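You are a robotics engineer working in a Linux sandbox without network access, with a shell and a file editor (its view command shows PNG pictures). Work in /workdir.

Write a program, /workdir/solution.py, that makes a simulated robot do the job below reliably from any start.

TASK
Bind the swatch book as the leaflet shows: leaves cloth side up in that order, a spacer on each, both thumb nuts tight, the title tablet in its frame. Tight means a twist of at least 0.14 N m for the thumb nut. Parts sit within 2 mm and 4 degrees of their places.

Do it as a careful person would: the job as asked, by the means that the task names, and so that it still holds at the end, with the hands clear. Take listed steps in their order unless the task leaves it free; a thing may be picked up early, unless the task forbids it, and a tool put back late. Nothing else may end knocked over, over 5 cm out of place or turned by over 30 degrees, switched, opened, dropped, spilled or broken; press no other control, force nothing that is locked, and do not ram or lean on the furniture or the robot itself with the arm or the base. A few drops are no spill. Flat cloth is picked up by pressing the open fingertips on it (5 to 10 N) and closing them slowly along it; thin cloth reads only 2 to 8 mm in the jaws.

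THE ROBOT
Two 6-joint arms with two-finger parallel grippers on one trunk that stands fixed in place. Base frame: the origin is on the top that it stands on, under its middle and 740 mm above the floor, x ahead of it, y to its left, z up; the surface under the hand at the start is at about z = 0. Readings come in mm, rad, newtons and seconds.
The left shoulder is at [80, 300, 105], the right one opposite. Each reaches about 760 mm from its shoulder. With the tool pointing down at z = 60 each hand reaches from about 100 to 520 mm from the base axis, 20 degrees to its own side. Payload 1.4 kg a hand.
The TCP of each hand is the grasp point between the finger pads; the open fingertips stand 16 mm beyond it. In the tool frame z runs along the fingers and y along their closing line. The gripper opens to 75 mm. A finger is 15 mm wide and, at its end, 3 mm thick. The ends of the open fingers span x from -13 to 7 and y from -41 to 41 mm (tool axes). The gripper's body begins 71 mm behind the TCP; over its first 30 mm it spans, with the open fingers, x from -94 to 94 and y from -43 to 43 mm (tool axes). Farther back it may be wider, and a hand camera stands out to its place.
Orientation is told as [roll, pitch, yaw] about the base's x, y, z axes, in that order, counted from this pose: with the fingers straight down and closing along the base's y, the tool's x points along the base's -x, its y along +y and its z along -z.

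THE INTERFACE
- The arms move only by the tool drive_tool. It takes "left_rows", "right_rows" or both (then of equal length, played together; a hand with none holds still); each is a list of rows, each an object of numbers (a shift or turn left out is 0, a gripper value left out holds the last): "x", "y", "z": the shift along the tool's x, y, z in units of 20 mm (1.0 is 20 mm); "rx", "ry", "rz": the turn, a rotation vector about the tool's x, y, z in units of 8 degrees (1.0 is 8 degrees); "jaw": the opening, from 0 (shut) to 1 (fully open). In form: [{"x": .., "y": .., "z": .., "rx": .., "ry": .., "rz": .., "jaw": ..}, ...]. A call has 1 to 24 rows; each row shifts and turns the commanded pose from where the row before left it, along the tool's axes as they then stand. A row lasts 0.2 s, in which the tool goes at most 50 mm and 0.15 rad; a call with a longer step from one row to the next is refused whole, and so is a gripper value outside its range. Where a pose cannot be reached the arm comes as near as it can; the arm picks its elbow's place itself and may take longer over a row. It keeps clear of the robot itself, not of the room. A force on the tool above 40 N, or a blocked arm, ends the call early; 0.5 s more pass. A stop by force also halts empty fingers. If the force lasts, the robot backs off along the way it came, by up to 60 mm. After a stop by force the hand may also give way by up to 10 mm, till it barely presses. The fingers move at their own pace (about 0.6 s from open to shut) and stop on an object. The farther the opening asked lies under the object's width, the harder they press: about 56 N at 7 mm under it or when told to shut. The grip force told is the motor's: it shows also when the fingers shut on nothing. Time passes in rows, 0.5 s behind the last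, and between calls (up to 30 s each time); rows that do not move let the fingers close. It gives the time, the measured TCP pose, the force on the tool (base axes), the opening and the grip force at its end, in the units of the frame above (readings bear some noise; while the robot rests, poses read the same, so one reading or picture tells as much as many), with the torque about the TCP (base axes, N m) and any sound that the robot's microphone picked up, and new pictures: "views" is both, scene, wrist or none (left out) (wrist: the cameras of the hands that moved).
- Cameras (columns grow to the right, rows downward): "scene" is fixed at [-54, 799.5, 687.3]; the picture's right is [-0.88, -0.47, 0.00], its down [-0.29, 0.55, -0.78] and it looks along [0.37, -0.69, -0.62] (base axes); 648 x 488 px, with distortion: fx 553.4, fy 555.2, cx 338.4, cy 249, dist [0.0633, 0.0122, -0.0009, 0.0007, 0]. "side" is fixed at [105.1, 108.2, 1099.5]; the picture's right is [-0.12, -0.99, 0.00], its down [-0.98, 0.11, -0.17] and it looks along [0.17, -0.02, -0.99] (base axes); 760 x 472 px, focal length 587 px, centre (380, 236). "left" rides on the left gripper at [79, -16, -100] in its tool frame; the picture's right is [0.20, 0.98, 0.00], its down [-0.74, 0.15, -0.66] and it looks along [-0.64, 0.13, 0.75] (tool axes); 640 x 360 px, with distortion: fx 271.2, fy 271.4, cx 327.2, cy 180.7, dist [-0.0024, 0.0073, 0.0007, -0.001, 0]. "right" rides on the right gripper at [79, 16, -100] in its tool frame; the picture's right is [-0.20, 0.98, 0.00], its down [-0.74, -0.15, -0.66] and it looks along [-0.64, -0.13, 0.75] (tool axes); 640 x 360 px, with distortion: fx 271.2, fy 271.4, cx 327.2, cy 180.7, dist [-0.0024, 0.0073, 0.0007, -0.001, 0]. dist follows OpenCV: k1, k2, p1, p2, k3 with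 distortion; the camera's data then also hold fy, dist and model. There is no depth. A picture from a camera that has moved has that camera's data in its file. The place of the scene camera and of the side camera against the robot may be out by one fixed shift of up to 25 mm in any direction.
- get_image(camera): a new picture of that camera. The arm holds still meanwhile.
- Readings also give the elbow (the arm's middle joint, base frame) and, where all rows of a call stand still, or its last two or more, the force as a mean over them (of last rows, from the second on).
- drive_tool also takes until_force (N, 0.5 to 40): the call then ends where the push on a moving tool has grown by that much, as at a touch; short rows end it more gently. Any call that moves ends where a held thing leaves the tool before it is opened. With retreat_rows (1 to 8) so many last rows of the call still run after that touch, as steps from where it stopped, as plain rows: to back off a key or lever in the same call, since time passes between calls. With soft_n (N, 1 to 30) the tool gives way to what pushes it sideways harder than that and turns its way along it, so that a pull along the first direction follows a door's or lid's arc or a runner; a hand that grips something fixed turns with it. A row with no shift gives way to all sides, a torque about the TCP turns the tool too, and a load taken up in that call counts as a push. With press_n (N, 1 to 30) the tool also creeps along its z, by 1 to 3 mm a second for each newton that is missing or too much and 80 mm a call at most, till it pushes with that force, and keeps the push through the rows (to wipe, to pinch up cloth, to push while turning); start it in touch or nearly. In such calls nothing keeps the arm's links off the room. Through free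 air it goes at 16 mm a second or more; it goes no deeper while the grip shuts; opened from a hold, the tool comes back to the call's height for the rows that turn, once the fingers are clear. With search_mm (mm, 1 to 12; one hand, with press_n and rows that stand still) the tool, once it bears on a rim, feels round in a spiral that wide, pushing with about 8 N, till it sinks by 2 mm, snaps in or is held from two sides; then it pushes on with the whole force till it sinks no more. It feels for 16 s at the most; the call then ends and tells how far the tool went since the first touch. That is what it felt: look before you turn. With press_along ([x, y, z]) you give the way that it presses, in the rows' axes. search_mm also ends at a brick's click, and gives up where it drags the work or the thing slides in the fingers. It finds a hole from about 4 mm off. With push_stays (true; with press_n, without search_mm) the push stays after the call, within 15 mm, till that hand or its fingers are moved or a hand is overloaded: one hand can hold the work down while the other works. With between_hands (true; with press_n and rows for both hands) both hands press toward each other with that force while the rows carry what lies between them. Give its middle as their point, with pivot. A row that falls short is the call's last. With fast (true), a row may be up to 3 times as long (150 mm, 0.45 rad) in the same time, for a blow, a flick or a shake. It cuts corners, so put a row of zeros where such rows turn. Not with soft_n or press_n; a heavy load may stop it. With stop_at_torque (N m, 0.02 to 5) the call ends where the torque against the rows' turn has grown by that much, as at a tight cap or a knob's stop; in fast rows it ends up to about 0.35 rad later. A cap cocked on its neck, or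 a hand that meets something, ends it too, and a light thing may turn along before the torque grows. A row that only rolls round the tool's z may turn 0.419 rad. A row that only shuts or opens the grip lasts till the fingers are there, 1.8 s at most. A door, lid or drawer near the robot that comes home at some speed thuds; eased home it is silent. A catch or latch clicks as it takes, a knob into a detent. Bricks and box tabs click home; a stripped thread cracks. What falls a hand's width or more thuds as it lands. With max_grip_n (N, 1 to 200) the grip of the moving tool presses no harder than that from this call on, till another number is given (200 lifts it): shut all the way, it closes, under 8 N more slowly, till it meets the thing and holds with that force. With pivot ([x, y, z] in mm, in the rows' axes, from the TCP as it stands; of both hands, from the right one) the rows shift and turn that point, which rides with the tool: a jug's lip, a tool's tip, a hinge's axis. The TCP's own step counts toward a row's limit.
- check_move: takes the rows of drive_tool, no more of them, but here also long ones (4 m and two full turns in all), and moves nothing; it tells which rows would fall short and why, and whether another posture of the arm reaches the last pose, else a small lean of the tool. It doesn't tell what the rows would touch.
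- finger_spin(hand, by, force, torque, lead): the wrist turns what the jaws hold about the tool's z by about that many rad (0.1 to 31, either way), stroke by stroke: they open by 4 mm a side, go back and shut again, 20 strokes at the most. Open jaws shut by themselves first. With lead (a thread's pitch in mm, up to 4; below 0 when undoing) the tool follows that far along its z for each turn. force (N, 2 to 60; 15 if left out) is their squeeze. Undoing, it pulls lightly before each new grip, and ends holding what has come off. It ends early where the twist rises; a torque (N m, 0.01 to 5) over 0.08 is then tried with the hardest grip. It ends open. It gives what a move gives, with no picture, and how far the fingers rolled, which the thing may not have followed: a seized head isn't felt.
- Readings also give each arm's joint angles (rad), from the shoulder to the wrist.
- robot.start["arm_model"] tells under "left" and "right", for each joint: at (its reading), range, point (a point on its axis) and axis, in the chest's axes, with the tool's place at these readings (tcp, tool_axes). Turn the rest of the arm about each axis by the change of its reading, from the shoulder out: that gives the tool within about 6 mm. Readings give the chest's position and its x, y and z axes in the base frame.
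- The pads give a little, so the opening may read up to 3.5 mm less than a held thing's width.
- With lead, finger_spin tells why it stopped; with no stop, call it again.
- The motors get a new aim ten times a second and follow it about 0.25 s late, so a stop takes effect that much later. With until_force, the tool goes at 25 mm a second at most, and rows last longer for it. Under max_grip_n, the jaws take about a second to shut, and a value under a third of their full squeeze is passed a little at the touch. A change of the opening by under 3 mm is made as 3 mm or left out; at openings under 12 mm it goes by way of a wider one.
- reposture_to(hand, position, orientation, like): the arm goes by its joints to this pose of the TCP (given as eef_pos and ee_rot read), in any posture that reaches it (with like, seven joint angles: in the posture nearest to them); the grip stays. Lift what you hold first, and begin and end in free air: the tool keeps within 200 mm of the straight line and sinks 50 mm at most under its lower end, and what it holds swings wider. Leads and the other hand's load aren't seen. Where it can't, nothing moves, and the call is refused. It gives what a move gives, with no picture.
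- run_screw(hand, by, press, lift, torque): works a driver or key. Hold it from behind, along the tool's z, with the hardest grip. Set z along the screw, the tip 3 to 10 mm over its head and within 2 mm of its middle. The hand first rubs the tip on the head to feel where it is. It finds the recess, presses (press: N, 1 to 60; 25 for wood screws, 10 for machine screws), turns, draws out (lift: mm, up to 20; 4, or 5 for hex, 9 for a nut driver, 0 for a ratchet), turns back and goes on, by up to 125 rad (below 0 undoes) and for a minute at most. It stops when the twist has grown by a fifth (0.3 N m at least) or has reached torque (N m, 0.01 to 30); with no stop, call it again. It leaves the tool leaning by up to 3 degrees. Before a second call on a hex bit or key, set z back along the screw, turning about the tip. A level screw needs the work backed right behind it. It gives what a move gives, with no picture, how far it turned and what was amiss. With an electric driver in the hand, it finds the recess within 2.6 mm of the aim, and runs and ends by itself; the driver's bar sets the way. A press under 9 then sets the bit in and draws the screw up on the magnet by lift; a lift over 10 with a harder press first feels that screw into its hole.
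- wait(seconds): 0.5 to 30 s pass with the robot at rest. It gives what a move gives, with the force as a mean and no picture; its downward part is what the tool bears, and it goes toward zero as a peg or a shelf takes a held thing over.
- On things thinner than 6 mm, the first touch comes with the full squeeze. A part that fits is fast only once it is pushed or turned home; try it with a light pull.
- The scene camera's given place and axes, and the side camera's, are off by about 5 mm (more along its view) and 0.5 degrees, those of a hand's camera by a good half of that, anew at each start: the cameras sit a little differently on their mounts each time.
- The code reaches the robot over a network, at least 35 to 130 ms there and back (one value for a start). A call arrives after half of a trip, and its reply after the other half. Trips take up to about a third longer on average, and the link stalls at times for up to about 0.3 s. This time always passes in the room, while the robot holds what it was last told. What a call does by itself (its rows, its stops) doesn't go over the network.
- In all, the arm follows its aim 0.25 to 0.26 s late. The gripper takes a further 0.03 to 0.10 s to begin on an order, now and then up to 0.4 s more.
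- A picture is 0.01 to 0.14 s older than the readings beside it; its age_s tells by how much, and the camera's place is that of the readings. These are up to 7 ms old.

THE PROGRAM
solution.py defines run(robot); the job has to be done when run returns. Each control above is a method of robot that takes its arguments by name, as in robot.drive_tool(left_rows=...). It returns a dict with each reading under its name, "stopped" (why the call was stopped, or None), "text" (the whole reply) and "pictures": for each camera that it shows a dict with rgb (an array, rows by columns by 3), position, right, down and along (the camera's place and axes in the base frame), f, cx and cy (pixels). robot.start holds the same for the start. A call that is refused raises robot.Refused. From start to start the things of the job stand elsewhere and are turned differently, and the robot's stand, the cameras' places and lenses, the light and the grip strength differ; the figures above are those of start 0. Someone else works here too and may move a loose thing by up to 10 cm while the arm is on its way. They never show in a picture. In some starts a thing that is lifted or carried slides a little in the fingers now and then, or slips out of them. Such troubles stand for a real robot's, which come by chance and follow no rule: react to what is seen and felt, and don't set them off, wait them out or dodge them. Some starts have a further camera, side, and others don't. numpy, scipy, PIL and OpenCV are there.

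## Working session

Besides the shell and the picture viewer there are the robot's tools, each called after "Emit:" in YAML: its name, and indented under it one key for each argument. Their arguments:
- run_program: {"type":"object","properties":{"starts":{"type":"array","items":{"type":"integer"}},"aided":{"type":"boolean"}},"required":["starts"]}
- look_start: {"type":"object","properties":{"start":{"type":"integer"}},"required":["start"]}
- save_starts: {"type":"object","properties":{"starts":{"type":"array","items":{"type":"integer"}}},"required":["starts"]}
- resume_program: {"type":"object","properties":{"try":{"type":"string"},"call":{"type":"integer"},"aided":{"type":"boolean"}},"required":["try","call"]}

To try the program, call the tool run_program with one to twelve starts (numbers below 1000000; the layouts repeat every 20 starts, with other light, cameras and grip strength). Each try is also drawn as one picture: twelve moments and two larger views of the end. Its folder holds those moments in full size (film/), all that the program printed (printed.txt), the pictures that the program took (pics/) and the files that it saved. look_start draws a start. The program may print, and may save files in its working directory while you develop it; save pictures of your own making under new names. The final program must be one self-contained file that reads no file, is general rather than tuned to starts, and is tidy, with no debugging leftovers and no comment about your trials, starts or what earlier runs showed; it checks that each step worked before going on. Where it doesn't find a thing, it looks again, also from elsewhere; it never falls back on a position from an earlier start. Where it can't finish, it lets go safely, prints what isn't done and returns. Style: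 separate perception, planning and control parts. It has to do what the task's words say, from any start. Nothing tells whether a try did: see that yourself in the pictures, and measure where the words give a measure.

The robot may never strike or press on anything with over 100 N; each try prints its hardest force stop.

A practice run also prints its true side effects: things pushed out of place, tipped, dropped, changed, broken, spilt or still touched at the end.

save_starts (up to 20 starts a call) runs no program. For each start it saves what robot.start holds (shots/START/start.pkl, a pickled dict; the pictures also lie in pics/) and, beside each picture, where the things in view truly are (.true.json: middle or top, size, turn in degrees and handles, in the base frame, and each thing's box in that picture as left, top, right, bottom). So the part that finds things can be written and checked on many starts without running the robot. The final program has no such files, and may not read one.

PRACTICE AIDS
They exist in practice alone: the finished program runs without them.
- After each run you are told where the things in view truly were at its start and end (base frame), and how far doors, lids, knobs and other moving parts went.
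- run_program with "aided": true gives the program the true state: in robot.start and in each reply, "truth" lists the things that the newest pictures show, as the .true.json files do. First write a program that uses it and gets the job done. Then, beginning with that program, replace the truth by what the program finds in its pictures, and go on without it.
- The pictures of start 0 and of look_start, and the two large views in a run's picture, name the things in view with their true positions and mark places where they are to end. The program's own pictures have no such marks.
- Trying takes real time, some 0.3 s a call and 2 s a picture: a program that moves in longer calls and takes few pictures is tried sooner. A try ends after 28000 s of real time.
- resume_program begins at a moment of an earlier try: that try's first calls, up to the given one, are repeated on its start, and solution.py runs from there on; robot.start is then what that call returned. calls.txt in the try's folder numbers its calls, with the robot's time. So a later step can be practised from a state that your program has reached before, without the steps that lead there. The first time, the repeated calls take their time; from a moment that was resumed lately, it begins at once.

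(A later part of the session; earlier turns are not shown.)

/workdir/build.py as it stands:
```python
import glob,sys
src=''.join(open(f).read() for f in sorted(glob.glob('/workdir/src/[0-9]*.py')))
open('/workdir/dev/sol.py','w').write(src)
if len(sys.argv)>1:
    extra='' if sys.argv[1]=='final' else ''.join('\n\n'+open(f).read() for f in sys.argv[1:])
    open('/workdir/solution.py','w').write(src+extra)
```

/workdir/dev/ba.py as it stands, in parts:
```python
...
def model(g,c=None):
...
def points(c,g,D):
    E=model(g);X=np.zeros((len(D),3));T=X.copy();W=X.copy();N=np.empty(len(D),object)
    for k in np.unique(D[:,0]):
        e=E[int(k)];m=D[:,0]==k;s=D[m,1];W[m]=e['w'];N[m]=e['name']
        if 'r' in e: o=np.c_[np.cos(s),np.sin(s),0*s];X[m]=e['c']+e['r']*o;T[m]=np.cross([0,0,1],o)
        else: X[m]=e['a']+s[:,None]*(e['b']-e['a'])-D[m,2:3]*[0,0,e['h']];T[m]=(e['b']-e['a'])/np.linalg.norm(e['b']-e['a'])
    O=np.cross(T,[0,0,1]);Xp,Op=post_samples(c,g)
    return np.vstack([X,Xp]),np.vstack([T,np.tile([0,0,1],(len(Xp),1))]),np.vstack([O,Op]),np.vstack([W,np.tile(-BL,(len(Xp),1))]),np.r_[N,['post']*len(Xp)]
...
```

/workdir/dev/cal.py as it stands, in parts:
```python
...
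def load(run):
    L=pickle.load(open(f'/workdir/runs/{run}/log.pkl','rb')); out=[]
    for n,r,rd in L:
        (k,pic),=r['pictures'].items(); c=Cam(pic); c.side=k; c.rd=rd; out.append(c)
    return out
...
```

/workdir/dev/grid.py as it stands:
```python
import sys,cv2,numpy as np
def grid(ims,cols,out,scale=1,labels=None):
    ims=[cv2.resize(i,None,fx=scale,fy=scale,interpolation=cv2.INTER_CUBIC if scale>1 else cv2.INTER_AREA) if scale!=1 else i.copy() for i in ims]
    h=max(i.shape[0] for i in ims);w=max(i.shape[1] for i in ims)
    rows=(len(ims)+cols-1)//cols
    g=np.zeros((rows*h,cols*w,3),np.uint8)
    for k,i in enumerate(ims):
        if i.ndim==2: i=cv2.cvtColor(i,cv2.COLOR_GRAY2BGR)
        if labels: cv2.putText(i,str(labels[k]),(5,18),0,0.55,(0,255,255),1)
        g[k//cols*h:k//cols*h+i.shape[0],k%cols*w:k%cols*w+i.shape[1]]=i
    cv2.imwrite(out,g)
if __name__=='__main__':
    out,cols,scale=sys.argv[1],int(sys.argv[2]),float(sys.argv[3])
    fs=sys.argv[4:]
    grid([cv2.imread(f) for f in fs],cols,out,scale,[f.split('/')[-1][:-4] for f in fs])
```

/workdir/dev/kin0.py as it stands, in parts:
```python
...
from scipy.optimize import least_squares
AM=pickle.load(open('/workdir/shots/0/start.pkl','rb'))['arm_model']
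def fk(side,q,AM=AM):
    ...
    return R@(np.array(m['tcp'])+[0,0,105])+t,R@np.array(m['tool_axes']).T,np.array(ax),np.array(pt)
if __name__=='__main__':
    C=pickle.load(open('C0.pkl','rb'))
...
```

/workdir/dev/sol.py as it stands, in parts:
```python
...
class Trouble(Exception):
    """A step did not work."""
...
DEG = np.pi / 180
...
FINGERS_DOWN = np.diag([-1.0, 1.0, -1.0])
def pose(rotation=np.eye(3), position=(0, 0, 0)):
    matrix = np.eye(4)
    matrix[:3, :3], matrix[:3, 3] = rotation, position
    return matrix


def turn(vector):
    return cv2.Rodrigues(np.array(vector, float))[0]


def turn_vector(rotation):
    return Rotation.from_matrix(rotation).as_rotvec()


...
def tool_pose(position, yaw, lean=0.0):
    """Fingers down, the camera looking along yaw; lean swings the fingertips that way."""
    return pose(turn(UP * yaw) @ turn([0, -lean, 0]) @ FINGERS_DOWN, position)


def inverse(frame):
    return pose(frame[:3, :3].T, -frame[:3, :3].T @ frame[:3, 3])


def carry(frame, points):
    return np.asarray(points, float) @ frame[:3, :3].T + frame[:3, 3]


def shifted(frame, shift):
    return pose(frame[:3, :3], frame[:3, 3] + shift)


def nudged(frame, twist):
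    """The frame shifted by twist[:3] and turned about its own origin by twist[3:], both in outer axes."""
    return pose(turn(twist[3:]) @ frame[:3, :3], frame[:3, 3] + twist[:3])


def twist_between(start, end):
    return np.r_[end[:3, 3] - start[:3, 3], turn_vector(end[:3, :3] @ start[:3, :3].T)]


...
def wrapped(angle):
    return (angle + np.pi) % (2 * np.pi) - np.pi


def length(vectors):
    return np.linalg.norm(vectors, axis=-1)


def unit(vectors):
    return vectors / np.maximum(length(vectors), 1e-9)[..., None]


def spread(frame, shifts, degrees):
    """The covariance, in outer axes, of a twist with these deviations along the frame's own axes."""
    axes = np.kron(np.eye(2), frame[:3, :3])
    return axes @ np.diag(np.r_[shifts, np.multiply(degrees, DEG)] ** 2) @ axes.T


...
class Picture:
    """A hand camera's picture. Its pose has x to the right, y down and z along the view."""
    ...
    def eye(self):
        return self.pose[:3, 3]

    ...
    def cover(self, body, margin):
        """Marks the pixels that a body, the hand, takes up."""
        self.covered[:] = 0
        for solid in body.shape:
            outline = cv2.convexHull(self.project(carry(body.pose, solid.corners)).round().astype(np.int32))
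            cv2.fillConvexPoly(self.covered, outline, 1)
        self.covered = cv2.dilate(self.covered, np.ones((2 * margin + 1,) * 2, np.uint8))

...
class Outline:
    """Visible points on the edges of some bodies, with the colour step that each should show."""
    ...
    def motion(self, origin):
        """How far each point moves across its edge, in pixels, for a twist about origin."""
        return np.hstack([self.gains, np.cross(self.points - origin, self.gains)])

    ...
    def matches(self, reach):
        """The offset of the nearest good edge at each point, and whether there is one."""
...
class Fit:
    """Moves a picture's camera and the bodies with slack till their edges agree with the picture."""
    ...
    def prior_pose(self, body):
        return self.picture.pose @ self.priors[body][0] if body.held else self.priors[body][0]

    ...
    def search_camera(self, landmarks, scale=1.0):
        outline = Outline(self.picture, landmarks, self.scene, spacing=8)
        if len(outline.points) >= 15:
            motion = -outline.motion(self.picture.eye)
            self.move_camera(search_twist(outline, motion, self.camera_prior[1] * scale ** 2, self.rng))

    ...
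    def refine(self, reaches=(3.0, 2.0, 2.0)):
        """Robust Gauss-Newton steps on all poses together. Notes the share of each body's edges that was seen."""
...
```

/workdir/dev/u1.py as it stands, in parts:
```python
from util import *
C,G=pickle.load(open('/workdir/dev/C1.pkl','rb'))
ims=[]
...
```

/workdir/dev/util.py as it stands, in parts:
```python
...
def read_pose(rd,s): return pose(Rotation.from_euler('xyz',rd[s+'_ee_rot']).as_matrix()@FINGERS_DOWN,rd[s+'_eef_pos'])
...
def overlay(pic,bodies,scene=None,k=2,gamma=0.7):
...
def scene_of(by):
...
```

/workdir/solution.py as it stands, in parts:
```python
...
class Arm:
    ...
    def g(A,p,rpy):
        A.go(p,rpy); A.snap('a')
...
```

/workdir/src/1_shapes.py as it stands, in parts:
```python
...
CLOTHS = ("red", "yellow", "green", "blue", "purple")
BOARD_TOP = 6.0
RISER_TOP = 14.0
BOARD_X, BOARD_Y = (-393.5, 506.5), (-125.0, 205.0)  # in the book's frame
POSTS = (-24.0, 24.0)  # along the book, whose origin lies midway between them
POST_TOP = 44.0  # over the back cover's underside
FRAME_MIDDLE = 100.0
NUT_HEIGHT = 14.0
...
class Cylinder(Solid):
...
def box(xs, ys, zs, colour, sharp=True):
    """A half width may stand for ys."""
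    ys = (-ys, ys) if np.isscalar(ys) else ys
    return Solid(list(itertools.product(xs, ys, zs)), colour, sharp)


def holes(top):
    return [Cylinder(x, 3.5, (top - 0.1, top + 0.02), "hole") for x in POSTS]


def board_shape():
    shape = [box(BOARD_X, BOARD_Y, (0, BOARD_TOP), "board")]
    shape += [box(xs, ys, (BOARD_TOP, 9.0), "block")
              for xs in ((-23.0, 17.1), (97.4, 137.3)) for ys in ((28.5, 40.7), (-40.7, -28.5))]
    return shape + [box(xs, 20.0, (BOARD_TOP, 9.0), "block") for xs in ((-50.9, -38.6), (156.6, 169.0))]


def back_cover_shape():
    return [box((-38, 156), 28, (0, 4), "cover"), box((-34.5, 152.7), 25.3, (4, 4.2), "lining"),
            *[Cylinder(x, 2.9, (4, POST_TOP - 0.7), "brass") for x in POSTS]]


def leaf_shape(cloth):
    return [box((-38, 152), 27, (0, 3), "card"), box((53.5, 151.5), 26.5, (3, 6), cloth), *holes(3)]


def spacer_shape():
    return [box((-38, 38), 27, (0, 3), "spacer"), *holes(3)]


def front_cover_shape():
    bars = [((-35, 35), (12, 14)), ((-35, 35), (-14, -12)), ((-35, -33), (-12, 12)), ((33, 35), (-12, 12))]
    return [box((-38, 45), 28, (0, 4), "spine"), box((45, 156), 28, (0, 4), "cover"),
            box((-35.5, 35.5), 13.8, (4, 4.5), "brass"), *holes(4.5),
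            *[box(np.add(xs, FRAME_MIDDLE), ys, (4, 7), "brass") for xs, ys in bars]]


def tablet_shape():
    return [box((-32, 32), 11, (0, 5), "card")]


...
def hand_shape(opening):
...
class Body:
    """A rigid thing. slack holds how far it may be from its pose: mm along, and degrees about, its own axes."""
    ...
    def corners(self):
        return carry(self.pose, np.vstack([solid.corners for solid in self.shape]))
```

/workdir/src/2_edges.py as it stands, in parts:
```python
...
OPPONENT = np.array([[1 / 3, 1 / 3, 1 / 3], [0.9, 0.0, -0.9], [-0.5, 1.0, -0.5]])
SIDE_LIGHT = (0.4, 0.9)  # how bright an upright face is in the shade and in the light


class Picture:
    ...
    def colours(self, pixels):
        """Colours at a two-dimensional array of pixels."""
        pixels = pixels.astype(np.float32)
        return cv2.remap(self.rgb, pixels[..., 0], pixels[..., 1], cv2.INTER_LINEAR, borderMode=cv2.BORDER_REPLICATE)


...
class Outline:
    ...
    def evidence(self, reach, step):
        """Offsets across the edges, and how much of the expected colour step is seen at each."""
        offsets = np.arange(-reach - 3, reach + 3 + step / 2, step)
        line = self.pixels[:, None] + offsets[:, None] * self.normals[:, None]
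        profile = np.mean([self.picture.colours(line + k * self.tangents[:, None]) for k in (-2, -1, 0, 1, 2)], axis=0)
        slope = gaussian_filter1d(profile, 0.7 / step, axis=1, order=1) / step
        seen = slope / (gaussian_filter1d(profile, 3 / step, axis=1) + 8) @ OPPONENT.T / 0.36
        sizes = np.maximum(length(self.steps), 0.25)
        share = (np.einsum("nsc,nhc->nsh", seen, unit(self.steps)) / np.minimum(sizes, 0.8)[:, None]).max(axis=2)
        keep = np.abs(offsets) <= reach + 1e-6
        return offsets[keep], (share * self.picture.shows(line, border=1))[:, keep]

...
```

View /workdir/v/a.png

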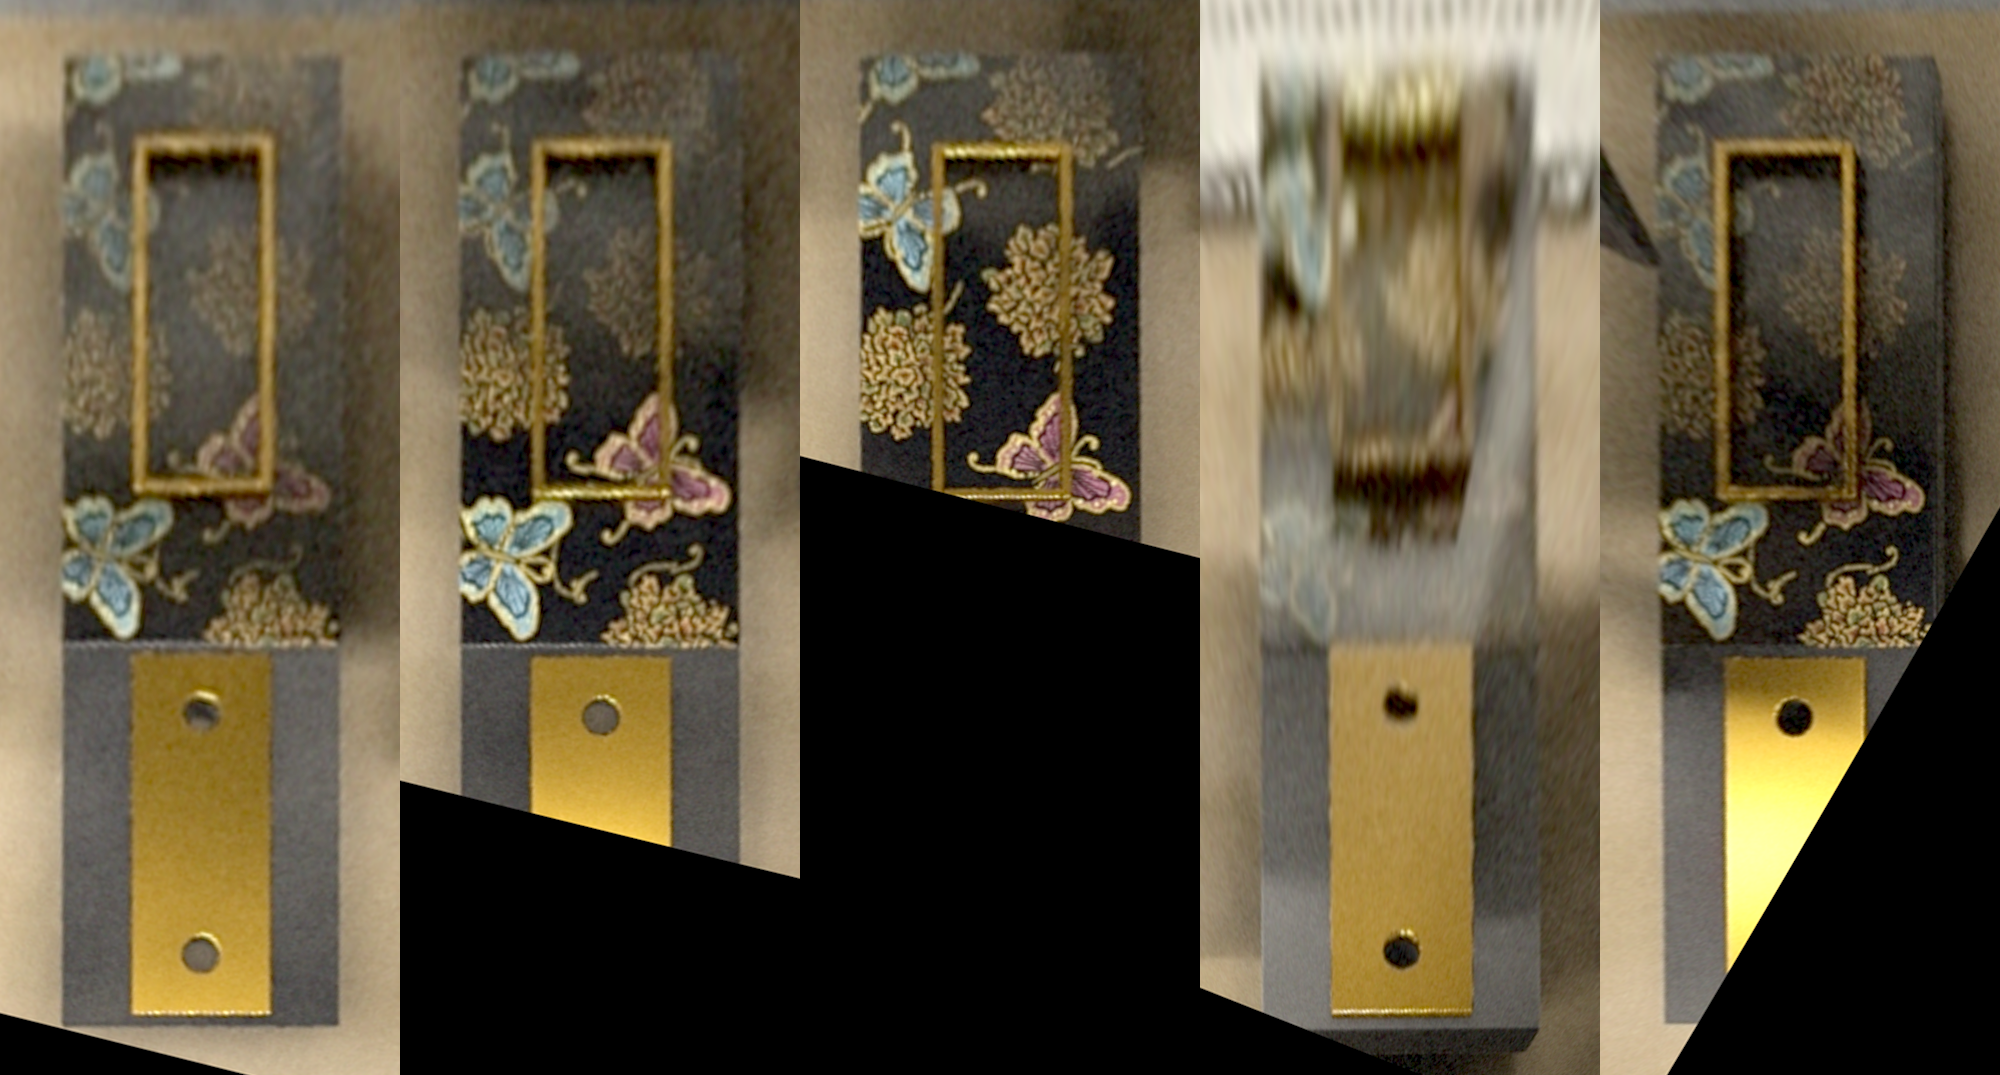

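View /workdir/v/b.png

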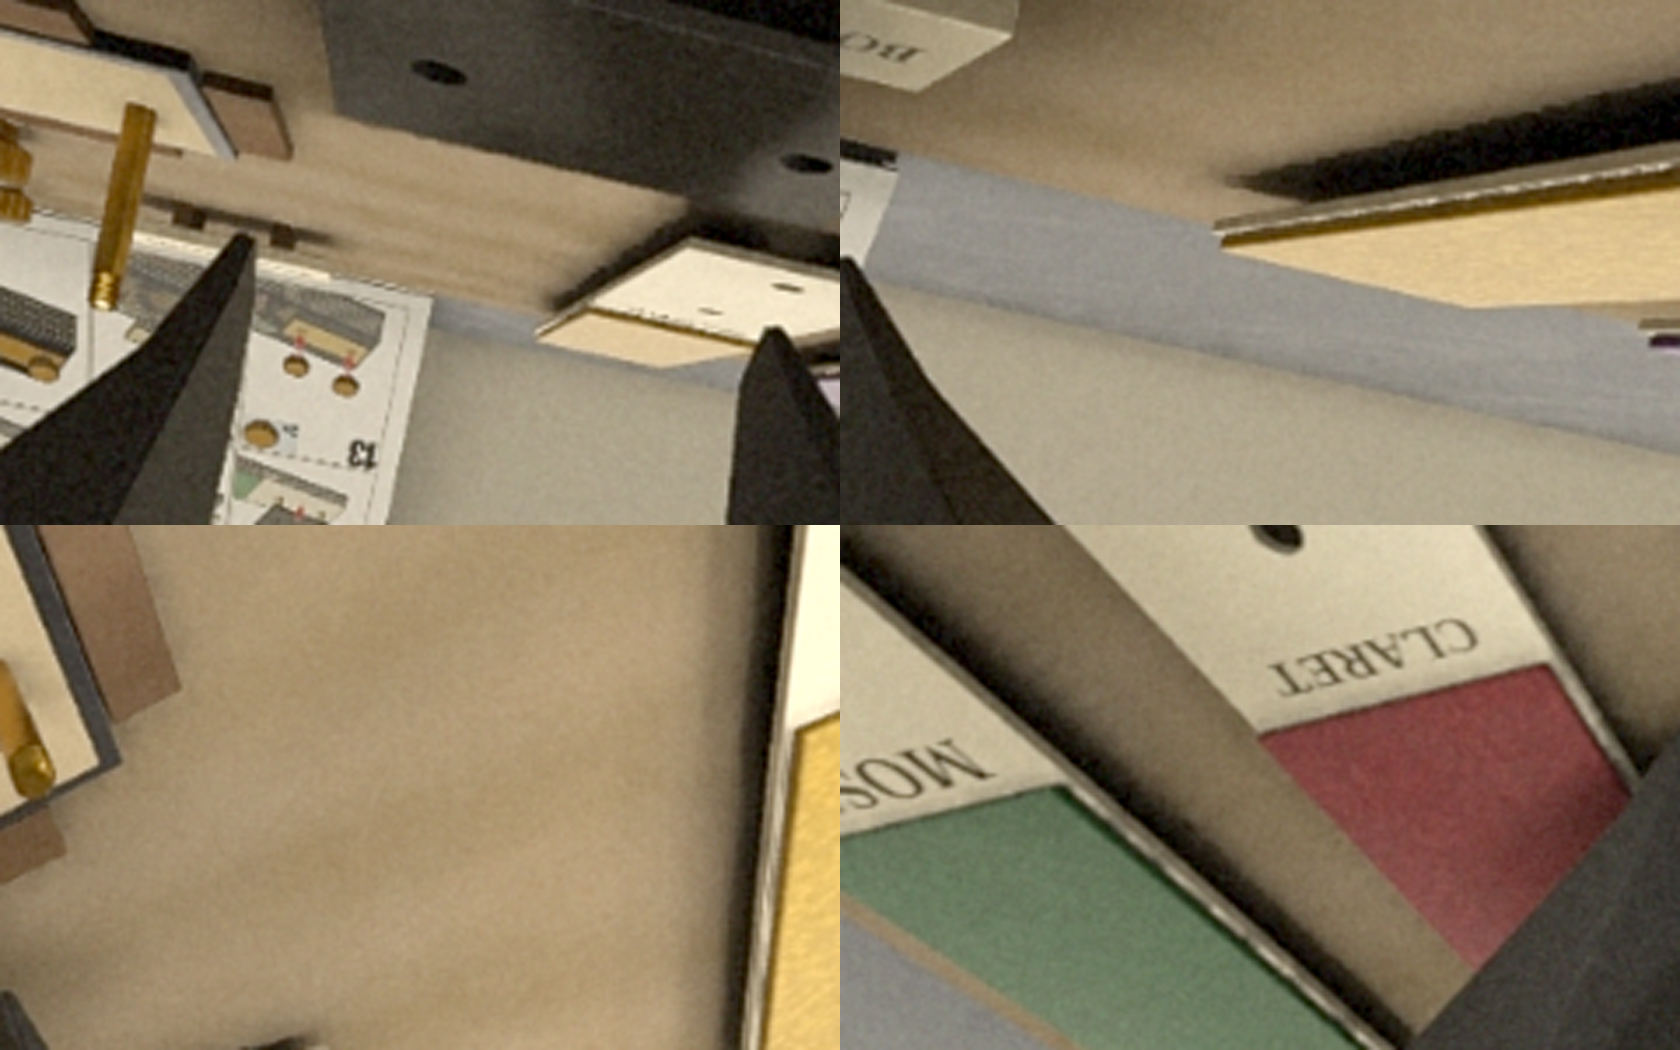

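```bash
cd /workdir && python - <<'E'
s=open('/workdir/src/1_shapes.py').read()
s=s.replace('box((53.5, 151.5), 26.5, (3, 6), cloth)','box((53.5, 151), 26, (3, 5.7), cloth)').replace('box((-38, 45), 28, (0, 4), "spine"), box((45, 156), 28, (0, 4), "cover")','box((-38, 38), 28, (0, 4), "spine"), box((38, 156), 28, (0, 4), "cover")')
open('/workdir/src/1_shapes.py','w').write(s)
E
python build.py && cat > dev/shapeba.py <<'E'
from util import *
import collections
def kind(b): return 'leaf' if b.name in CLOTHS else b.name
def params(solid):
    if isinstance(solid,Cylinder): return np.r_[solid.middle[0],solid.radius,solid.heights]
    return np.c_[solid.corners.min(0),solid.corners.max(0)].ravel()
def rebuild(solid,p):
    if isinstance(solid,Cylinder): return Cylinder(p[0],p[1],(p[2],max(p[3],p[2]+.05)),solid.colour)
    return box(p[0:2],p[2:4],(p[4],max(p[5],p[4]+.05)),solid.colour,solid.sharp)
def shape_jac(b,X,g,index):
    X=carry(inverse(b.pose),X);g=g@b.pose[:3,:3];out=[];done=np.zeros(len(X),bool)
    for si,s in enumerate(b.shape):
        p=params(s);base=index[kind(b),si]
        if isinstance(s,Cylinder):
            d=X[:,:2]-[p[0],0];r=length(d);m=~done&(abs(r-p[1])<.011*p[1]+1e-3)&(X[:,2]>p[2]-1e-3)&(X[:,2]<p[3]+1e-3)
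            out+=[(base,m*g[:,0]),(base+1,m*(unit(d)*g[:,:2]).sum(1)),(base+2,m*(abs(X[:,2]-p[2])<1e-3)*g[:,2]),(base+3,m*(abs(X[:,2]-p[3])<1e-3)*g[:,2])]
        else:
            on=abs(np.repeat(X,2,1)-p)<1e-3;m=~done&(on.sum(1)>=2)&np.all((X>p[::2]-1e-3)&(X<p[1::2]+1e-3),1)
            out+=[(base+k,m*on[:,k]*g[:,k//2]) for k in range(6)]
        done|=m
    return out
def adjust(data,iters=4,farthest=260,fixed=lambda k,si,j:False):
    """data: list of (picture, bodies); every body with slack is free per picture."""
    index={};P=[];names=[]
    for pic,B in data:
        for b in B:
            for si,s in enumerate(b.shape):
                if (kind(b),si) not in index: index[kind(b),si]=len(P);p=params(s);P+=list(p);names+=[(kind(b),si,j) for j in range(len(p))]
    P=np.array(P);P0=P.copy();sig=np.array([.01 if fixed(*n) else .7 for n in names]);n=len(P)
    priors=[{b:b.pose for b in B} for _,B in data]
    for it in range(iters):
        H=np.diag(1/sig**2);r=H@(P0-P);R=[]
        for (pic,B),pr in zip(data,priors):
            for b in B: b.pose=pr[b]
            f=Fit(pic,spread(pic.pose,(3,3,3),(1,1,1)),B);f.refine((2.5,2))
            o=Outline(pic,B,B,farthest=farthest)
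            if len(o.points)<40: continue
            off,ok=o.matches(2.5 if it<2 else 2);free=list(f.priors);held=np.array([b.held for b in B])
            J=np.hstack([-o.motion(pic.eye)*~held[o.owner,None]]+[o.motion(b.position)*(o.owner==B.index(b))[:,None] for b in free])
            A=np.zeros((J.shape[1],)*2)
            for k,c in enumerate([f.camera_prior[1]]+[f.priors[b][1] for b in free]): A[6*k:6*k+6,6*k:6*k+6]=np.linalg.inv(c)
            pull=A@np.concatenate([np.zeros(6)]+[twist_between(b.pose,f.prior_pose(b)) for b in free])
            K=np.zeros((len(off),n))
            for k,b in enumerate(B):
                m=o.owner==k
                if m.any():
                    for c,v in shape_jac(b,o.points[m],o.gains[m],index): K[m,c]+=v
            w=ok/(1+(off/(1. if it<2 else .6))**2)/.6**2;A+=J.T@(J*w[:,None]);Bm=J.T@(K*w[:,None]);Ai=np.linalg.inv(A)
            H+=K.T@(K*w[:,None])-Bm.T@Ai@Bm;r+=K.T@(w*off)-Bm.T@Ai@(J.T@(w*off)+pull);R.append(abs(off[ok]))
        P+=np.linalg.solve(H,r);print('median',np.median(np.concatenate(R)).round(3))
        cache={}
        for pic,B in data:
            for b in B:
                if b.name not in cache: cache[b.name]=[rebuild(s,P[index[kind(b),si]:index[kind(b),si]+len(params(s))]) for si,s in enumerate(b.shape)]
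                b.shape=cache[b.name]
    sd=np.sqrt(np.diag(np.linalg.inv(H)))
    for (k,si),c in index.items():
        m=[i for i,nm in enumerate(names) if nm[:2]==(k,si)]
        print(k,si,' '.join('%.2f'%P[i] if sd[i]<.15 else '(%.1f)'%P[i] for i in m))
def mount_fit(pic,nominal,w):
    hand=Body('hand',hand_shape(w),np.eye(4));keep=pic.pose;pic.pose=nominal;pic.covered[:]=0;pic.covered[275:]=1
    f=Fit(pic,np.diag(np.r_[3,3,3,.005,.005,.005]**2),[hand]);f.search_camera([hand]);f.refine();m=pic.pose;pic.pose=keep;return m
if __name__=='__main__':
    C,G=pickle.load(open('/workdir/dev/C1.pkl','rb'));data=[];M={}
    for i,c in enumerate(C):
        if 13<=i<=17 or i in (27,28): continue
        pic=Picture(dict(rgb=c.rgb,f=c.f[0],fy=c.f[1],cx=c.c[0],cy=c.c[1],dist=c.d),pose(c.R,c.p))
        if c.side not in M: M[c.side]=mount_fit(pic,inverse(read_pose(c.rd,c.side))@pose(c.R0,c.p0),75)
        pic.cover(Body('hand',hand_shape(75),pic.pose@inverse(M[c.side])),3)
        B=scene_of(90)
        for b in B[1:]: b.slack=((.05,.05,.03),(.03,.03,.05))
        data.append((pic,B))
    adjust(data,5,300,lambda k,si,j:(k,si,j)==('board',0,5))
    grid([overlay(*data[i],k=3)[:800,200:1700] for i in (13,14,31,32)],2,'/workdir/v/a.png',0.65)
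E
cd dev && time python shapeba.py
```

```text
median 0.312
median 0.194
median 0.184
median 0.148
median 0.144
board 0 (-393.5) (506.5) -124.80 204.77 1.08 6.00
board 1 -23.29 16.81 28.98 40.62 6.61 9.48
board 2 -23.34 16.87 -40.58 -28.44 6.77 9.59
board 3 96.75 136.56 29.07 40.58 6.71 9.47
board 4 96.66 136.65 -40.68 -28.61 6.59 9.50
board 5 -50.95 -39.23 -20.12 19.88 6.66 9.74
board 6 156.41 168.11 -20.06 20.14 6.70 9.47
back 0 -38.20 155.43 -27.75 27.64 0.72 4.48
back 1 -34.55 151.87 -25.16 25.18 (4.0) 4.55
back 2 -24.40 2.78 (4.0) 42.83
back 3 23.57 2.76 (4.0) 42.84
leaf 0 -38.05 (151.7) -27.11 27.08 0.44 2.56
leaf 1 53.30 150.58 -25.64 25.48 3.04 5.47
leaf 2 -24.07 3.31 2.66 2.46
leaf 3 23.92 3.20 2.69 2.45
front 0 -37.61 38.82 -27.74 27.64 0.67 4.11
front 1 38.80 (155.7) -27.73 27.68 0.78 4.19
front 2 -35.26 36.23 -13.42 14.29 4.08 4.81
front 3 -23.98 3.28 (4.4) 4.91
front 4 24.32 3.55 5.42 5.18
front 5 (66.1) (135.7) 11.05 13.88 4.47 7.21
front 6 66.36 (134.8) -13.78 -11.32 4.58 7.19
front 7 66.39 68.77 (-12.4) (12.0) (4.0) 7.04
front 8 (133.1) (136.3) (-12.3) (12.3) (5.9) 6.95
spacer 0 -38.00 37.98 -26.94 26.77 0.65 3.19
spacer 1 -23.96 3.41 3.33 3.14
spacer 2 23.99 3.39 3.31 3.18
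tablet 0 -31.98 32.05 -11.08 11.18 0.64 5.05
real	0m30.941s
user	0m56.905s
sys	0m1.902s
```

```bash
cd /workdir && python - <<'E'
import json
for t in json.load(open('shots/0/pics/000_side.true.json'))['things']: print({k:v for k,v in t.items() if k!='box'})
E
cd dev && sed -e 's/rgb=c.rgb,/rgb=(c.rgb\/160.)**1.7*160,/' shapeba.py > u3.py && python u3.py
```

```text
{'name': 'red swatch leaf', 'centre': [410.0, -215.0, 17.0], 'size': [190.0, 54.0, 6.0], 'yaw': 0.0, 'tilt': 0, 'foot_top_z': [14.0, 20.0]}
{'name': 'card spacer', 'centre': [255.0, 470.0, 16.0], 'size': [76.0, 54.0, 3.0], 'yaw': -90.0, 'tilt': 0, 'foot_top_z': [14.0, 17.0]}
{'name': 'yellow swatch leaf', 'centre': [410.0, 305.0, 17.0], 'size': [190.0, 54.0, 6.0], 'yaw': 0.0, 'tilt': 0, 'foot_top_z': [14.0, 20.0]}
{'name': 'card spacer', 'centre': [255.0, 360.0, 16.0], 'size': [76.0, 54.0, 3.0], 'yaw': -90.0, 'tilt': 0, 'foot_top_z': [14.0, 17.0]}
{'name': 'green swatch leaf', 'centre': [410.0, -305.0, 17.0], 'size': [190.0, 54.0, 6.0], 'yaw': 0.0, 'tilt': 0, 'foot_top_z': [14.0, 20.0]}
{'name': 'card spacer', 'centre': [255.0, 250.0, 16.0], 'size': [76.0, 54.0, 3.0], 'yaw': -90.0, 'tilt': 0, 'foot_top_z': [14.0, 17.0]}
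{'name': 'blue swatch leaf', 'centre': [410.0, 485.0, 17.0], 'size': [190.0, 54.0, 6.0], 'yaw': 0.0, 'tilt': 0, 'foot_top_z': [14.0, 20.0]}
{'name': 'card spacer', 'centre': [255.0, -180.0, 16.0], 'size': [76.0, 54.0, 3.0], 'yaw': -90.0, 'tilt': 0, 'foot_top_z': [14.0, 17.0]}
{'name': 'purple swatch leaf', 'centre': [410.0, 395.0, 17.0], 'size': [190.0, 54.0, 6.0], 'yaw': 0.0, 'tilt': 0, 'foot_top_z': [14.0, 20.0]}
{'name': 'card spacer', 'centre': [255.0, -290.0, 16.0], 'size': [76.0, 54.0, 3.0], 'yaw': -90.0, 'tilt': 0, 'foot_top_z': [14.0, 17.0]}
{'name': 'front cover', 'centre': [412.0, -125.0, 18.0], 'size': [194.0, 56.0, 7.0], 'yaw': 0.0, 'tilt': 0, 'foot_top_z': [14.0, 21.0]}
{'name': 'title tablet', 'centre': [455.0, 170.0, 17.0], 'size': [64.0, 22.0, 5.0], 'yaw': -90.0, 'tilt': 0, 'foot_top_z': [14.0, 19.0]}
{'name': 'thumb nut', 'centre': [472.0, 90.0, 13.0], 'size': [22.0, 22.0, 14.0], 'yaw': 7.0, 'tilt': 0, 'foot_top_z': [6.0, 20.0]}
{'name': 'thumb nut', 'centre': [391.0, 118.0, 13.0], 'size': [22.0, 22.0, 14.0], 'yaw': 172.0, 'tilt': 0, 'foot_top_z': [6.0, 20.0]}
{'name': 'binding board', 'centre': [370.0, 90.0, 7.0], 'size': [900.0, 330.0, 14.0], 'yaw': -90.0, 'tilt': 0, 'foot_top_z': [0.0, 14.0]}
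{'name': 'back cover', 'centre': [330.0, 88.0, 28.0], 'size': [194.0, 56.0, 44.0], 'yaw': -90.0, 'tilt': 0, 'foot_top_z': [6.0, 50.0]}
median 0.296
median 0.178
median 0.166
median 0.159
median 0.154
board 0 (-393.5) (506.5) -124.75 204.66 0.85 6.00
board 1 -23.33 16.75 28.99 40.62 6.50 9.48
board 2 -23.37 16.83 -40.61 -28.60 6.61 9.60
board 3 96.77 136.45 29.01 40.60 6.31 9.52
board 4 96.67 136.71 -40.70 -28.71 6.35 9.43
board 5 -50.97 -39.30 -20.11 19.88 6.52 9.71
board 6 156.46 168.08 -20.04 20.18 6.43 9.42
back 0 -38.26 155.46 -27.79 27.75 0.57 4.58
back 1 (-34.5) (152.7) (-25.3) (25.3) (4.0) (4.2)
back 2 -24.44 2.90 (4.0) 42.77
back 3 23.53 2.88 (4.0) 43.12
leaf 0 -38.04 (151.7) -27.06 27.02 0.50 2.56
leaf 1 53.26 150.49 -25.62 25.42 2.90 5.52
leaf 2 -24.08 3.40 2.63 2.44
leaf 3 23.89 3.34 2.65 2.42
front 0 -37.59 38.86 -27.79 27.68 (0.1) 4.16
front 1 38.82 (155.5) -27.96 27.78 0.37 4.22
front 2 -35.27 35.91 -14.05 13.93 4.35 5.01
front 3 -23.96 3.44 (4.4) 5.17
front 4 23.89 3.46 5.21 5.07
front 5 (65.9) (134.7) 11.48 13.46 (4.3) 7.65
front 6 (65.8) (135.3) -13.67 -11.57 (5.3) 7.13
front 7 66.35 68.29 (-12.0) (12.0) (4.0) 7.24
front 8 (133.0) (135.4) (-12.0) (12.0) (6.7) 7.09
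spacer 0 -37.97 37.93 -26.91 26.73 0.47 3.12
spacer 1 -23.96 3.49 3.25 3.17
spacer 2 23.98 3.49 3.25 3.14
tablet 0 -31.98 31.97 -11.09 11.09 0.73 5.04
```

```bash
cd /workdir && python - <<'E'
import pickle
s=pickle.load(open('shots/0/start.pkl','rb'))
print([k for k in s]); print(s['arm_model']['left']); print(s['chest position'])
s=open('/workdir/src/1_shapes.py').read()
a=s.index('def holes');b=s.index('def tablet_shape')
s=s[:a]+'''def holes(top):
    return [Cylinder(x, 3.45, (top - 0.1, top + 0.02), "hole") for x in POSTS]


def board_shape():
    shape = [box(BOARD_X, BOARD_Y, (0, BOARD_TOP), "board")]
    shape += [box(xs, ys, (BOARD_TOP, 9.5), "block")
              for xs in ((-23, 17.2), (97.1, 137)) for ys in ((28.7, 40.6), (-40.6, -28.7))]
    return shape + [box(xs, 20, (BOARD_TOP, 9.5), "block") for xs in ((-50.6, -38.7), (156.8, 168.6))]


def back_cover_shape():
    return [box((-37.9, 155.9), 27.85, (0, 4.4), "cover"), box((-34.2, 152.3), 25.15, (4.4, 4.5), "lining"),
            *[Cylinder(x, 2.9, (4.4, POST_TOP - 1), "brass") for x in POSTS]]


def leaf_shape(cloth):
    return [box((-38, 152), 27, (0, 2.5), "card"), box((53.3, 150.6), 25.5, (2.5, 5.5), cloth), *holes(2.5)]


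def spacer_shape():
    return [box((-38, 38), 26.9, (0, 3), "spacer"), *holes(3)]


def front_cover_shape():
    bars = [((-34.6, 34.6), (11.6, 13.6)), ((-34.6, 34.6), (-13.6, -11.6)), ((-34.6, -32.6), 11.6),
            ((32.6, 34.6), 11.6)]
    return [box((-37.9, 38.5), 27.85, (0, 4.2), "spine"), box((38.5, 155.9), 27.85, (0, 4.2), "cover"),
            box((-35.6, 35.6), 14, (4.2, 5), "brass"), *holes(5),
            *[box(np.add(xs, FRAME_MIDDLE), ys, (4.2, 7.2), "brass") for xs, ys in bars]]


'''+s[b:]
s=s.replace('BOARD_X, BOARD_Y = (-393.5, 506.5), (-125.0, 205.0)','BOARD_X, BOARD_Y = (-393.0, 507.0), (-124.9, 204.9)').replace('FRAME_MIDDLE = 100.0','FRAME_MIDDLE = 100.7')
open('/workdir/src/1_shapes.py','w').write(s)
s=open('/workdir/src/2_edges.py').read()
s=s.replace('''SIDE_LIGHT = (0.4, 0.9)  # how bright an upright face is in the shade and in the light
''','''SIDE_LIGHT = (0.4, 0.9)  # how bright an upright face is in the shade and in the light
GAMMA = 1.7  # edges blur evenly in RGB values raised to this power
''')
s=s.replace('''        profile = np.mean([self.picture.colours(line + k * self.tangents[:, None]) for k in (-2, -1, 0, 1, 2)], axis=0)
        slope = gaussian_filter1d(profile, 0.7 / step, axis=1, order=1) / step
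        seen = slope / (gaussian_filter1d(profile, 3 / step, axis=1) + 8) @ OPPONENT.T / 0.36
''','''        profile = np.mean([self.picture.colours(line + k * self.tangents[:, None]) for k in (-2, -1, 0, 1, 2)], axis=0)
        profile = (profile + 8) ** GAMMA
        slope = gaussian_filter1d(profile, 0.7 / step, axis=1, order=1) / step / GAMMA
        seen = slope / gaussian_filter1d(profile, 3 / step, axis=1) @ OPPONENT.T / 0.36
''')
open('/workdir/src/2_edges.py','w').write(s)
s=open('/workdir/dev/util.py').read().replace('by+56.5','by+57')
open('/workdir/dev/util.py','w').write(s)
E
cat > src/4_kinematics.py <<'E'


# ======================================================================================================
# Planning: where an arm can go, and where it truly is
# ======================================================================================================

JOINTS = [0, 1, 3, 4, 5, 6]  # of the seven readings, those of real joints


class Chain:
    """An arm's kinematics as the robot tells them."""

    def __init__(self, model, chest):
        self.home, self.limits = np.array(model["at"])[JOINTS], np.array(model["range"])[JOINTS]
        self.axes, self.points = unit(np.array(model["axis"])[JOINTS]), np.array(model["point"])[JOINTS] + chest
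        self.tool = pose(Rotation.from_matrix(np.array(model["tool_axes"]).T).as_matrix(), np.add(model["tcp"], chest))

    def forward(self, joints):
        """The tool's pose and its twist per radian of each joint."""
        rotation, shift = np.eye(3), np.zeros(3)
        axes, points = np.zeros((2, 6, 3))
        for k, (axis, point, angle) in enumerate(zip(self.axes, self.points, joints - self.home)):
            axes[k], points[k] = rotation @ axis, rotation @ point + shift
            rotation = rotation @ turn(axis * angle)
            shift = points[k] - rotation @ point
        tool = pose(rotation, shift) @ self.tool
        return tool, np.vstack([np.cross(axes, tool[:3, 3] - points).T, axes.T])

    def solve(self, target, seed=None):
        """Joint angles for a pose, regardless of their limits, or None."""
        if seed is None:
            seed = self.home.copy()
            reach = target[:3, 3] - self.points[0]
            seed[0] += np.arctan2(reach[1], reach[0])
            seed[5] += wrapped(seed[0] - self.home[0] - np.arctan2(-target[0, 1], target[1, 1]))
        joints, weights = np.array(seed, float), np.array([1, 1, 1, 200, 200, 200])
        for _ in range(25):
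            tool, jacobian = self.forward(joints)
            error, jacobian = twist_between(tool, target) * weights, jacobian * weights[:, None]
            if length(error) < 0.01:
                return np.r_[joints[:5], wrapped(joints[5])]
            step = np.linalg.solve(jacobian.T @ jacobian + 25 * np.eye(6), jacobian.T @ error)
            joints += step * min(1, 0.5 / np.abs(step).max())
        return None

    def margin(self, joints):
        """How far the joints are from their limits."""
        return min((joints - self.limits[:, 0]).min(), (self.limits[:, 1] - joints).min())


class Calibration:
    """A Kalman filter for how the tool's true pose differs from what the motors read.

    Its state holds offsets of the joints, a shift of the arm's foot, a twist of the tool, and a last twist
    that holds only near the pose of the latest picture.
    """

    LOCAL = np.array([0.7, 0.7, 0.7, 0.25 * DEG, 0.25 * DEG, 0.25 * DEG])
    PICTURE = np.array([0.15, 0.15, 0.15, 0.05 * DEG, 0.05 * DEG, 0.05 * DEG])

    def __init__(self, chain):
        self.chain, self.state, self.last_fix = chain, np.zeros(21), chain.tool
        joints = np.array([1.5, 1.0, 1.0, 2.5, 2.5, 2.5]) * DEG
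        self.covariance = np.diag(np.r_[joints, [8, 8, 8], [0.7] * 3, [0.25 * DEG] * 3, self.LOCAL] ** 2)

    def nearness(self, tool):
        twist = twist_between(self.last_fix, tool)
        return np.exp(-(length(twist[:3]) + 150 * length(twist[3:])) / 200)

    def lasting(self, joints, state):
        bent = shifted(self.chain.forward(joints + state[:6])[0], state[6:9])
        return bent @ pose(turn(state[12:15]), state[9:12])

    def tool(self, joints):
        tool = self.lasting(joints, self.state)
        return nudged(tool, self.state[15:] * self.nearness(tool))

    def joints_for(self, target, seed=None):
        state = self.state
        bent = nudged(target, -state[15:] * self.nearness(target)) @ inverse(pose(turn(state[12:15]), state[9:12]))
        joints = self.chain.solve(shifted(bent, -state[6:9]), seed)
        return None if joints is None else joints - state[:6]

    def camera(self, joints, mount, state):
        """The camera's pose for a state, and its slopes."""
        poses = [nudged(self.lasting(joints, other), other[15:]) @ mount
                 for other in np.vstack([state, state + 1e-4 * np.eye(21)])]
        return poses[0], np.array([twist_between(poses[0], other) for other in poses[1:]]).T / 1e-4

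    def expect(self, joints, mount):
        """Moves the filter to the pose of a new picture; gives the camera's pose and covariance."""
        tool = self.lasting(joints, self.state)
        kept = np.r_[np.ones(15), np.full(6, self.nearness(tool))]
        self.state, self.last_fix = self.state * kept, tool
        self.covariance = self.covariance * np.outer(kept, kept) + np.diag((1 - kept ** 2) * np.r_[np.zeros(15), self.LOCAL] ** 2)
        camera, slopes = self.camera(joints, mount, self.state)
        return camera, slopes @ self.covariance @ slopes.T + np.diag(self.PICTURE ** 2)

    def learn(self, joints, mount, seen, covariance):
        """Takes in the camera's pose and covariance after a fit that began with what expect gave."""
        state = self.state
        for _ in range(3):
            camera, slopes = self.camera(joints, mount, state)
            expected = slopes @ self.covariance @ slopes.T + np.diag(self.PICTURE ** 2)
            gain = self.covariance @ slopes.T @ np.linalg.inv(expected)
            state = self.state + gain @ (twist_between(camera, seen) + slopes @ (state - self.state))
        self.state, self.covariance = state, self.covariance - gain @ (expected - covariance) @ gain.T
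E
cat > src/6_arm.py <<'E'


# ======================================================================================================
# Control: one arm
# ======================================================================================================

FULL_OPENING = 75.0


def camera_pose(data):
    axes = np.stack([data["right"], data["down"], data["along"]], axis=1)
    return pose(Rotation.from_matrix(axes).as_matrix(), data["position"])


def row_between(start, end):
    step = inverse(start) @ end
    values = np.r_[step[:3, 3] / 20, turn_vector(step[:3, :3]) / (8 * DEG)]
    return dict(zip(("x", "y", "z", "rx", "ry", "rz"), values.tolist()))


def rows_along(poses, pace):
    """Rows through these poses, each at most pace mm long."""
    rows = []
    for start, end in zip(poses, poses[1:]):
        twist = twist_between(start, end)
        count = int(max(length(twist[:3]) / pace, length(twist[3:]) / min(0.13, pace / 100))) + 1
        steps = [nudged(start, twist * k / count) for k in range(count + 1)]
        rows += [row_between(a, b) for a, b in zip(steps, steps[1:])]
    return rows


class Arm:
    """An arm with its gripper and camera. Its poses are true ones, as far as the calibration knows."""

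    def __init__(self, robot, side):
        self.robot, self.side = robot, side
        self.chain = Chain(robot.start["arm_model"][side], np.array(robot.start["chest position"]))
        self.calibration = Calibration(self.chain)
        self.load, self.grip = None, None  # the held body and its pose in the tool's frame
        self.note(robot.start)
        self.mount = inverse(self.read_pose) @ camera_pose(robot.start["pictures"][side])

    def note(self, reply):
        """Takes in the readings of a reply."""
        reading = {key[len(self.side) + 1:]: value for key, value in reply.items() if key.startswith(self.side)}
        self.reply = reply
        self.read_pose = pose(Rotation.from_euler("xyz", reading["ee_rot"]).as_matrix() @ FINGERS_DOWN, reading["eef_pos"])
        self.opening = reading["gripper_width"]
        angles = np.array(reading["joint angles"])[JOINTS]
        joints = self.chain.solve(self.read_pose, angles)
        self.joints = angles if joints is None else joints
        if self.load:
            self.load.pose = self.pose @ self.grip

    @property
    def pose(self):
        return self.calibration.tool(self.joints)

    def margin(self, target):
        """How far the joints stay from their limits at a pose; negative if it is out of reach."""
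        joints = self.calibration.joints_for(target)
        return -1.0 if joints is None else self.chain.margin(joints)

    def joints_for(self, target):
        joints = self.calibration.joints_for(target)
        if joints is None or self.chain.margin(joints) < -0.01:
            raise Trouble(f"the {self.side} arm does not reach {target[:3, 3].round()}")
        return joints

    def drive(self, rows, **options):
        """Plays rows; tells whether they ran to their end."""
        for first in range(0, len(rows), 24):
            self.note(self.robot.drive_tool(**{self.side + "_rows": rows[first:first + 24]}, **options))
            if self.reply["stopped"]:
                return False
        return True

    def move(self, target, pace=25.0, **options):
        """Goes straight to a pose."""
        goal = self.chain.forward(self.joints_for(target))[0]
        return self.drive(rows_along([self.read_pose, goal], pace), **options)

    def swing(self, target):
        """Goes to a pose by turning all joints evenly, without dipping below either end."""
        goal = self.joints_for(target)
        count = int(np.abs(goal - self.joints).max() / 0.07) + 1
        path = [self.chain.forward(joints)[0] for joints in np.linspace(self.joints, goal, count + 1)]
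        for tool, height in zip(path, np.linspace(path[0][2, 3], path[-1][2, 3], count + 1)):
            tool[2, 3] = max(tool[2, 3], height)
        return self.drive(rows_along(path, 45.0))

    def settle(self, target, tolerance=1.0, tries=4):
        """Moves to a pose and corrects what the soft joints leave over."""
        for _ in range(tries):
            error = twist_between(self.pose, target)
            if length(error[:3]) < tolerance and length(error[3:]) < tolerance * DEG:
                break
            self.move(target)

    def set_jaws(self, opening, force=200):
        self.drive([{"jaw": float(np.clip(opening / FULL_OPENING, 0, 1))}], max_grip_n=force)

    def snapshot(self):
        return self.robot.get_image(camera=self.side)["pictures"][self.side]

    def calibrate_mount(self):
        """Finds how the camera sits from the fingers that it sees."""
        covariance = np.diag(np.r_[[3.5] * 3, [0.3 * DEG] * 3] ** 2)
        for opening in (30, FULL_OPENING):
            self.set_jaws(opening)
            picture = Picture(self.snapshot(), self.mount)
            picture.covered[int(picture.centre[1] + 0.33 * picture.focal[1]):] = 1
            hand = Body("hand", hand_shape(self.opening), np.eye(4))
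            fit = Fit(picture, covariance, [hand])
            fit.search_camera([hand])
            fit.refine()
            self.mount, covariance = picture.pose, fit.covariance + 0.01 * covariance
E
python build.py && cd dev && python - <<'E'
from util import *
s=pickle.load(open('/workdir/shots/0/start.pkl','rb'))
class R: start=s
for side in ('left','right'):
    a=Arm(R,side);print(a.joints,a.chain.limits.T)
    for p,y,l in (((330,147,60),-90,0),((330,47,60),-90,0),((255,470,30),90,0),((353,485,30),0,0),((450,-405,30),0,0),((250,-60,30),-60,0),((250,-60,30),90,0),((562,-287,20),0,40),((330,-54,60),-90,20),((330,-54,60),-90,30)):
        t=time.time();j=a.calibration.joints_for(tool_pose(p,y*DEG,l*DEG));print(side,p,y,l,j,None if j is None else round(a.chain.margin(j),2),round(time.time()-t,4))
E
```

```text
['stopped', 'text', 't', 'left_eef_pos', 'left_ee_rot', 'left_contact_force', 'left_ft_torque', 'left_gripper_width', 'left_grasp_force', 'left_joint angles', 'left_elbow', 'right_eef_pos', 'right_ee_rot', 'right_contact_force', 'right_ft_torque', 'right_gripper_width', 'right_grasp_force', 'right_joint angles', 'right_elbow', 'chest position', 'chest axes', 'pictures', 'arm_model']
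{'at': [0.00628, 0.44872, 0.0, 1.32244, 1.40516, 1.56765, 0.00663], 'range': [[-2.58309, 3.01942], [-1.53589, 2.05949], [0.0, 0.0], [0.03491, 3.05433], [-1.53589, 1.53589], [0.03491, 3.10669], [-2.05949, 2.05949]], 'point': [[60.0, 300.0, -40.9], [80.0, 299.8, 0.0], [80.0, 299.8, 0.0], [194.5, 299.1, 237.9], [446.6, 297.6, 247.9], [483.5, 297.3, 172.6], [442.8, 297.5, 138.7]], 'axis': [[0.0, 0.0, -1.0], [0.0063, 1.0, 0.0], [0.0, 0.0, 0.0], [0.0063, 1.0, 0.0], [0.0063, 1.0, 0.0], [0.9994, -0.0063, -0.0347], [0.0348, 0.0029, 0.9994]], 'slides': [False, False, False, False, False, False, False], 'tcp': [394.2, 297.1, 9.3], 'tool_axes': [[-0.9994, -0.0004, 0.0348], [-0.0005, 1.0, -0.0029], [-0.0348, -0.0029, -0.9994]]}
[-0.1, -0.1, 105.0]
[0.01 0.45 1.32 1.41 1.57 0.01] [[-2.58 -1.54  0.03 -1.54  0.03 -2.06]
 [ 3.02  2.06  3.05  1.54  3.11  2.06]]
left (330, 147, 60) -90 0 [ 0.63  0.26  1.78  1.09  1.57 -0.94] 0.44 0.0022
left (330, 47, 60) -90 0 [ 0.83  0.52  1.42  1.2   1.57 -0.74] 0.34 0.0022
left (255, 470, 30) 90 0 [-0.83  0.14  2.06  0.94  1.57  0.74] 0.6 0.0013
left (353, 485, 30) 0 0 [-0.5   0.48  1.61  1.05  1.57 -0.5 ] 0.48 0.0012
left (450, -405, 30) 0 0 None None 0.0039
left (250, -60, 30) -60 0 [1.08 0.75 1.17 1.22 1.57 0.03] 0.31 0.0018
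left (250, -60, 30) 90 0 [1.03 0.42 1.69 1.03 1.57 2.6 ] -0.54 0.0023
left (562, -287, 20) 0 40 None None 0.0039
left (330, -54, 60) -90 20 [ 0.9   0.57  1.34  0.95  1.36 -0.64] 0.58 0.0021
left (330, -54, 60) -90 30 [ 0.85  0.44  1.56  0.72  1.24 -0.65] 0.81 0.002
[0.01 0.46 1.28 1.43 1.57 0.  ] [[-2.58 -1.54  0.03 -1.54  0.03 -2.06]
 [ 3.02  2.06  3.05  1.54  3.11  2.06]]
right (330, 147, 60) -90 0 [0.98 0.96 0.67 1.51 1.57 2.55] -0.49 0.0009
right (330, 47, 60) -90 0 [0.84 0.54 1.4  1.21 1.57 2.41] -0.35 0.0007
right (255, 470, 30) 90 0 None None 0.0039
right (353, 485, 30) 0 0 None None 0.0039
right (450, -405, 30) 0 0 [-0.24  0.73  1.2   1.21  1.57 -0.24] 0.33 0.0007
right (250, -60, 30) -60 0 [0.76 0.15 2.05 0.94 1.57 1.81] 0.25 0.0009
right (250, -60, 30) 90 0 [ 0.98  0.33  1.83  0.99  1.57 -0.59] 0.55 0.0007
right (562, -287, 20) 0 40 [0.03 0.52 1.71 0.22 1.59 0.02] 1.32 0.001
right (330, -54, 60) -90 20 [0.77 0.49 1.46 1.44 1.82 2.37] -0.31 0.0007
right (330, -54, 60) -90 30 [0.82 0.63 1.28 1.63 1.92 2.46] -0.41 0.0013
```

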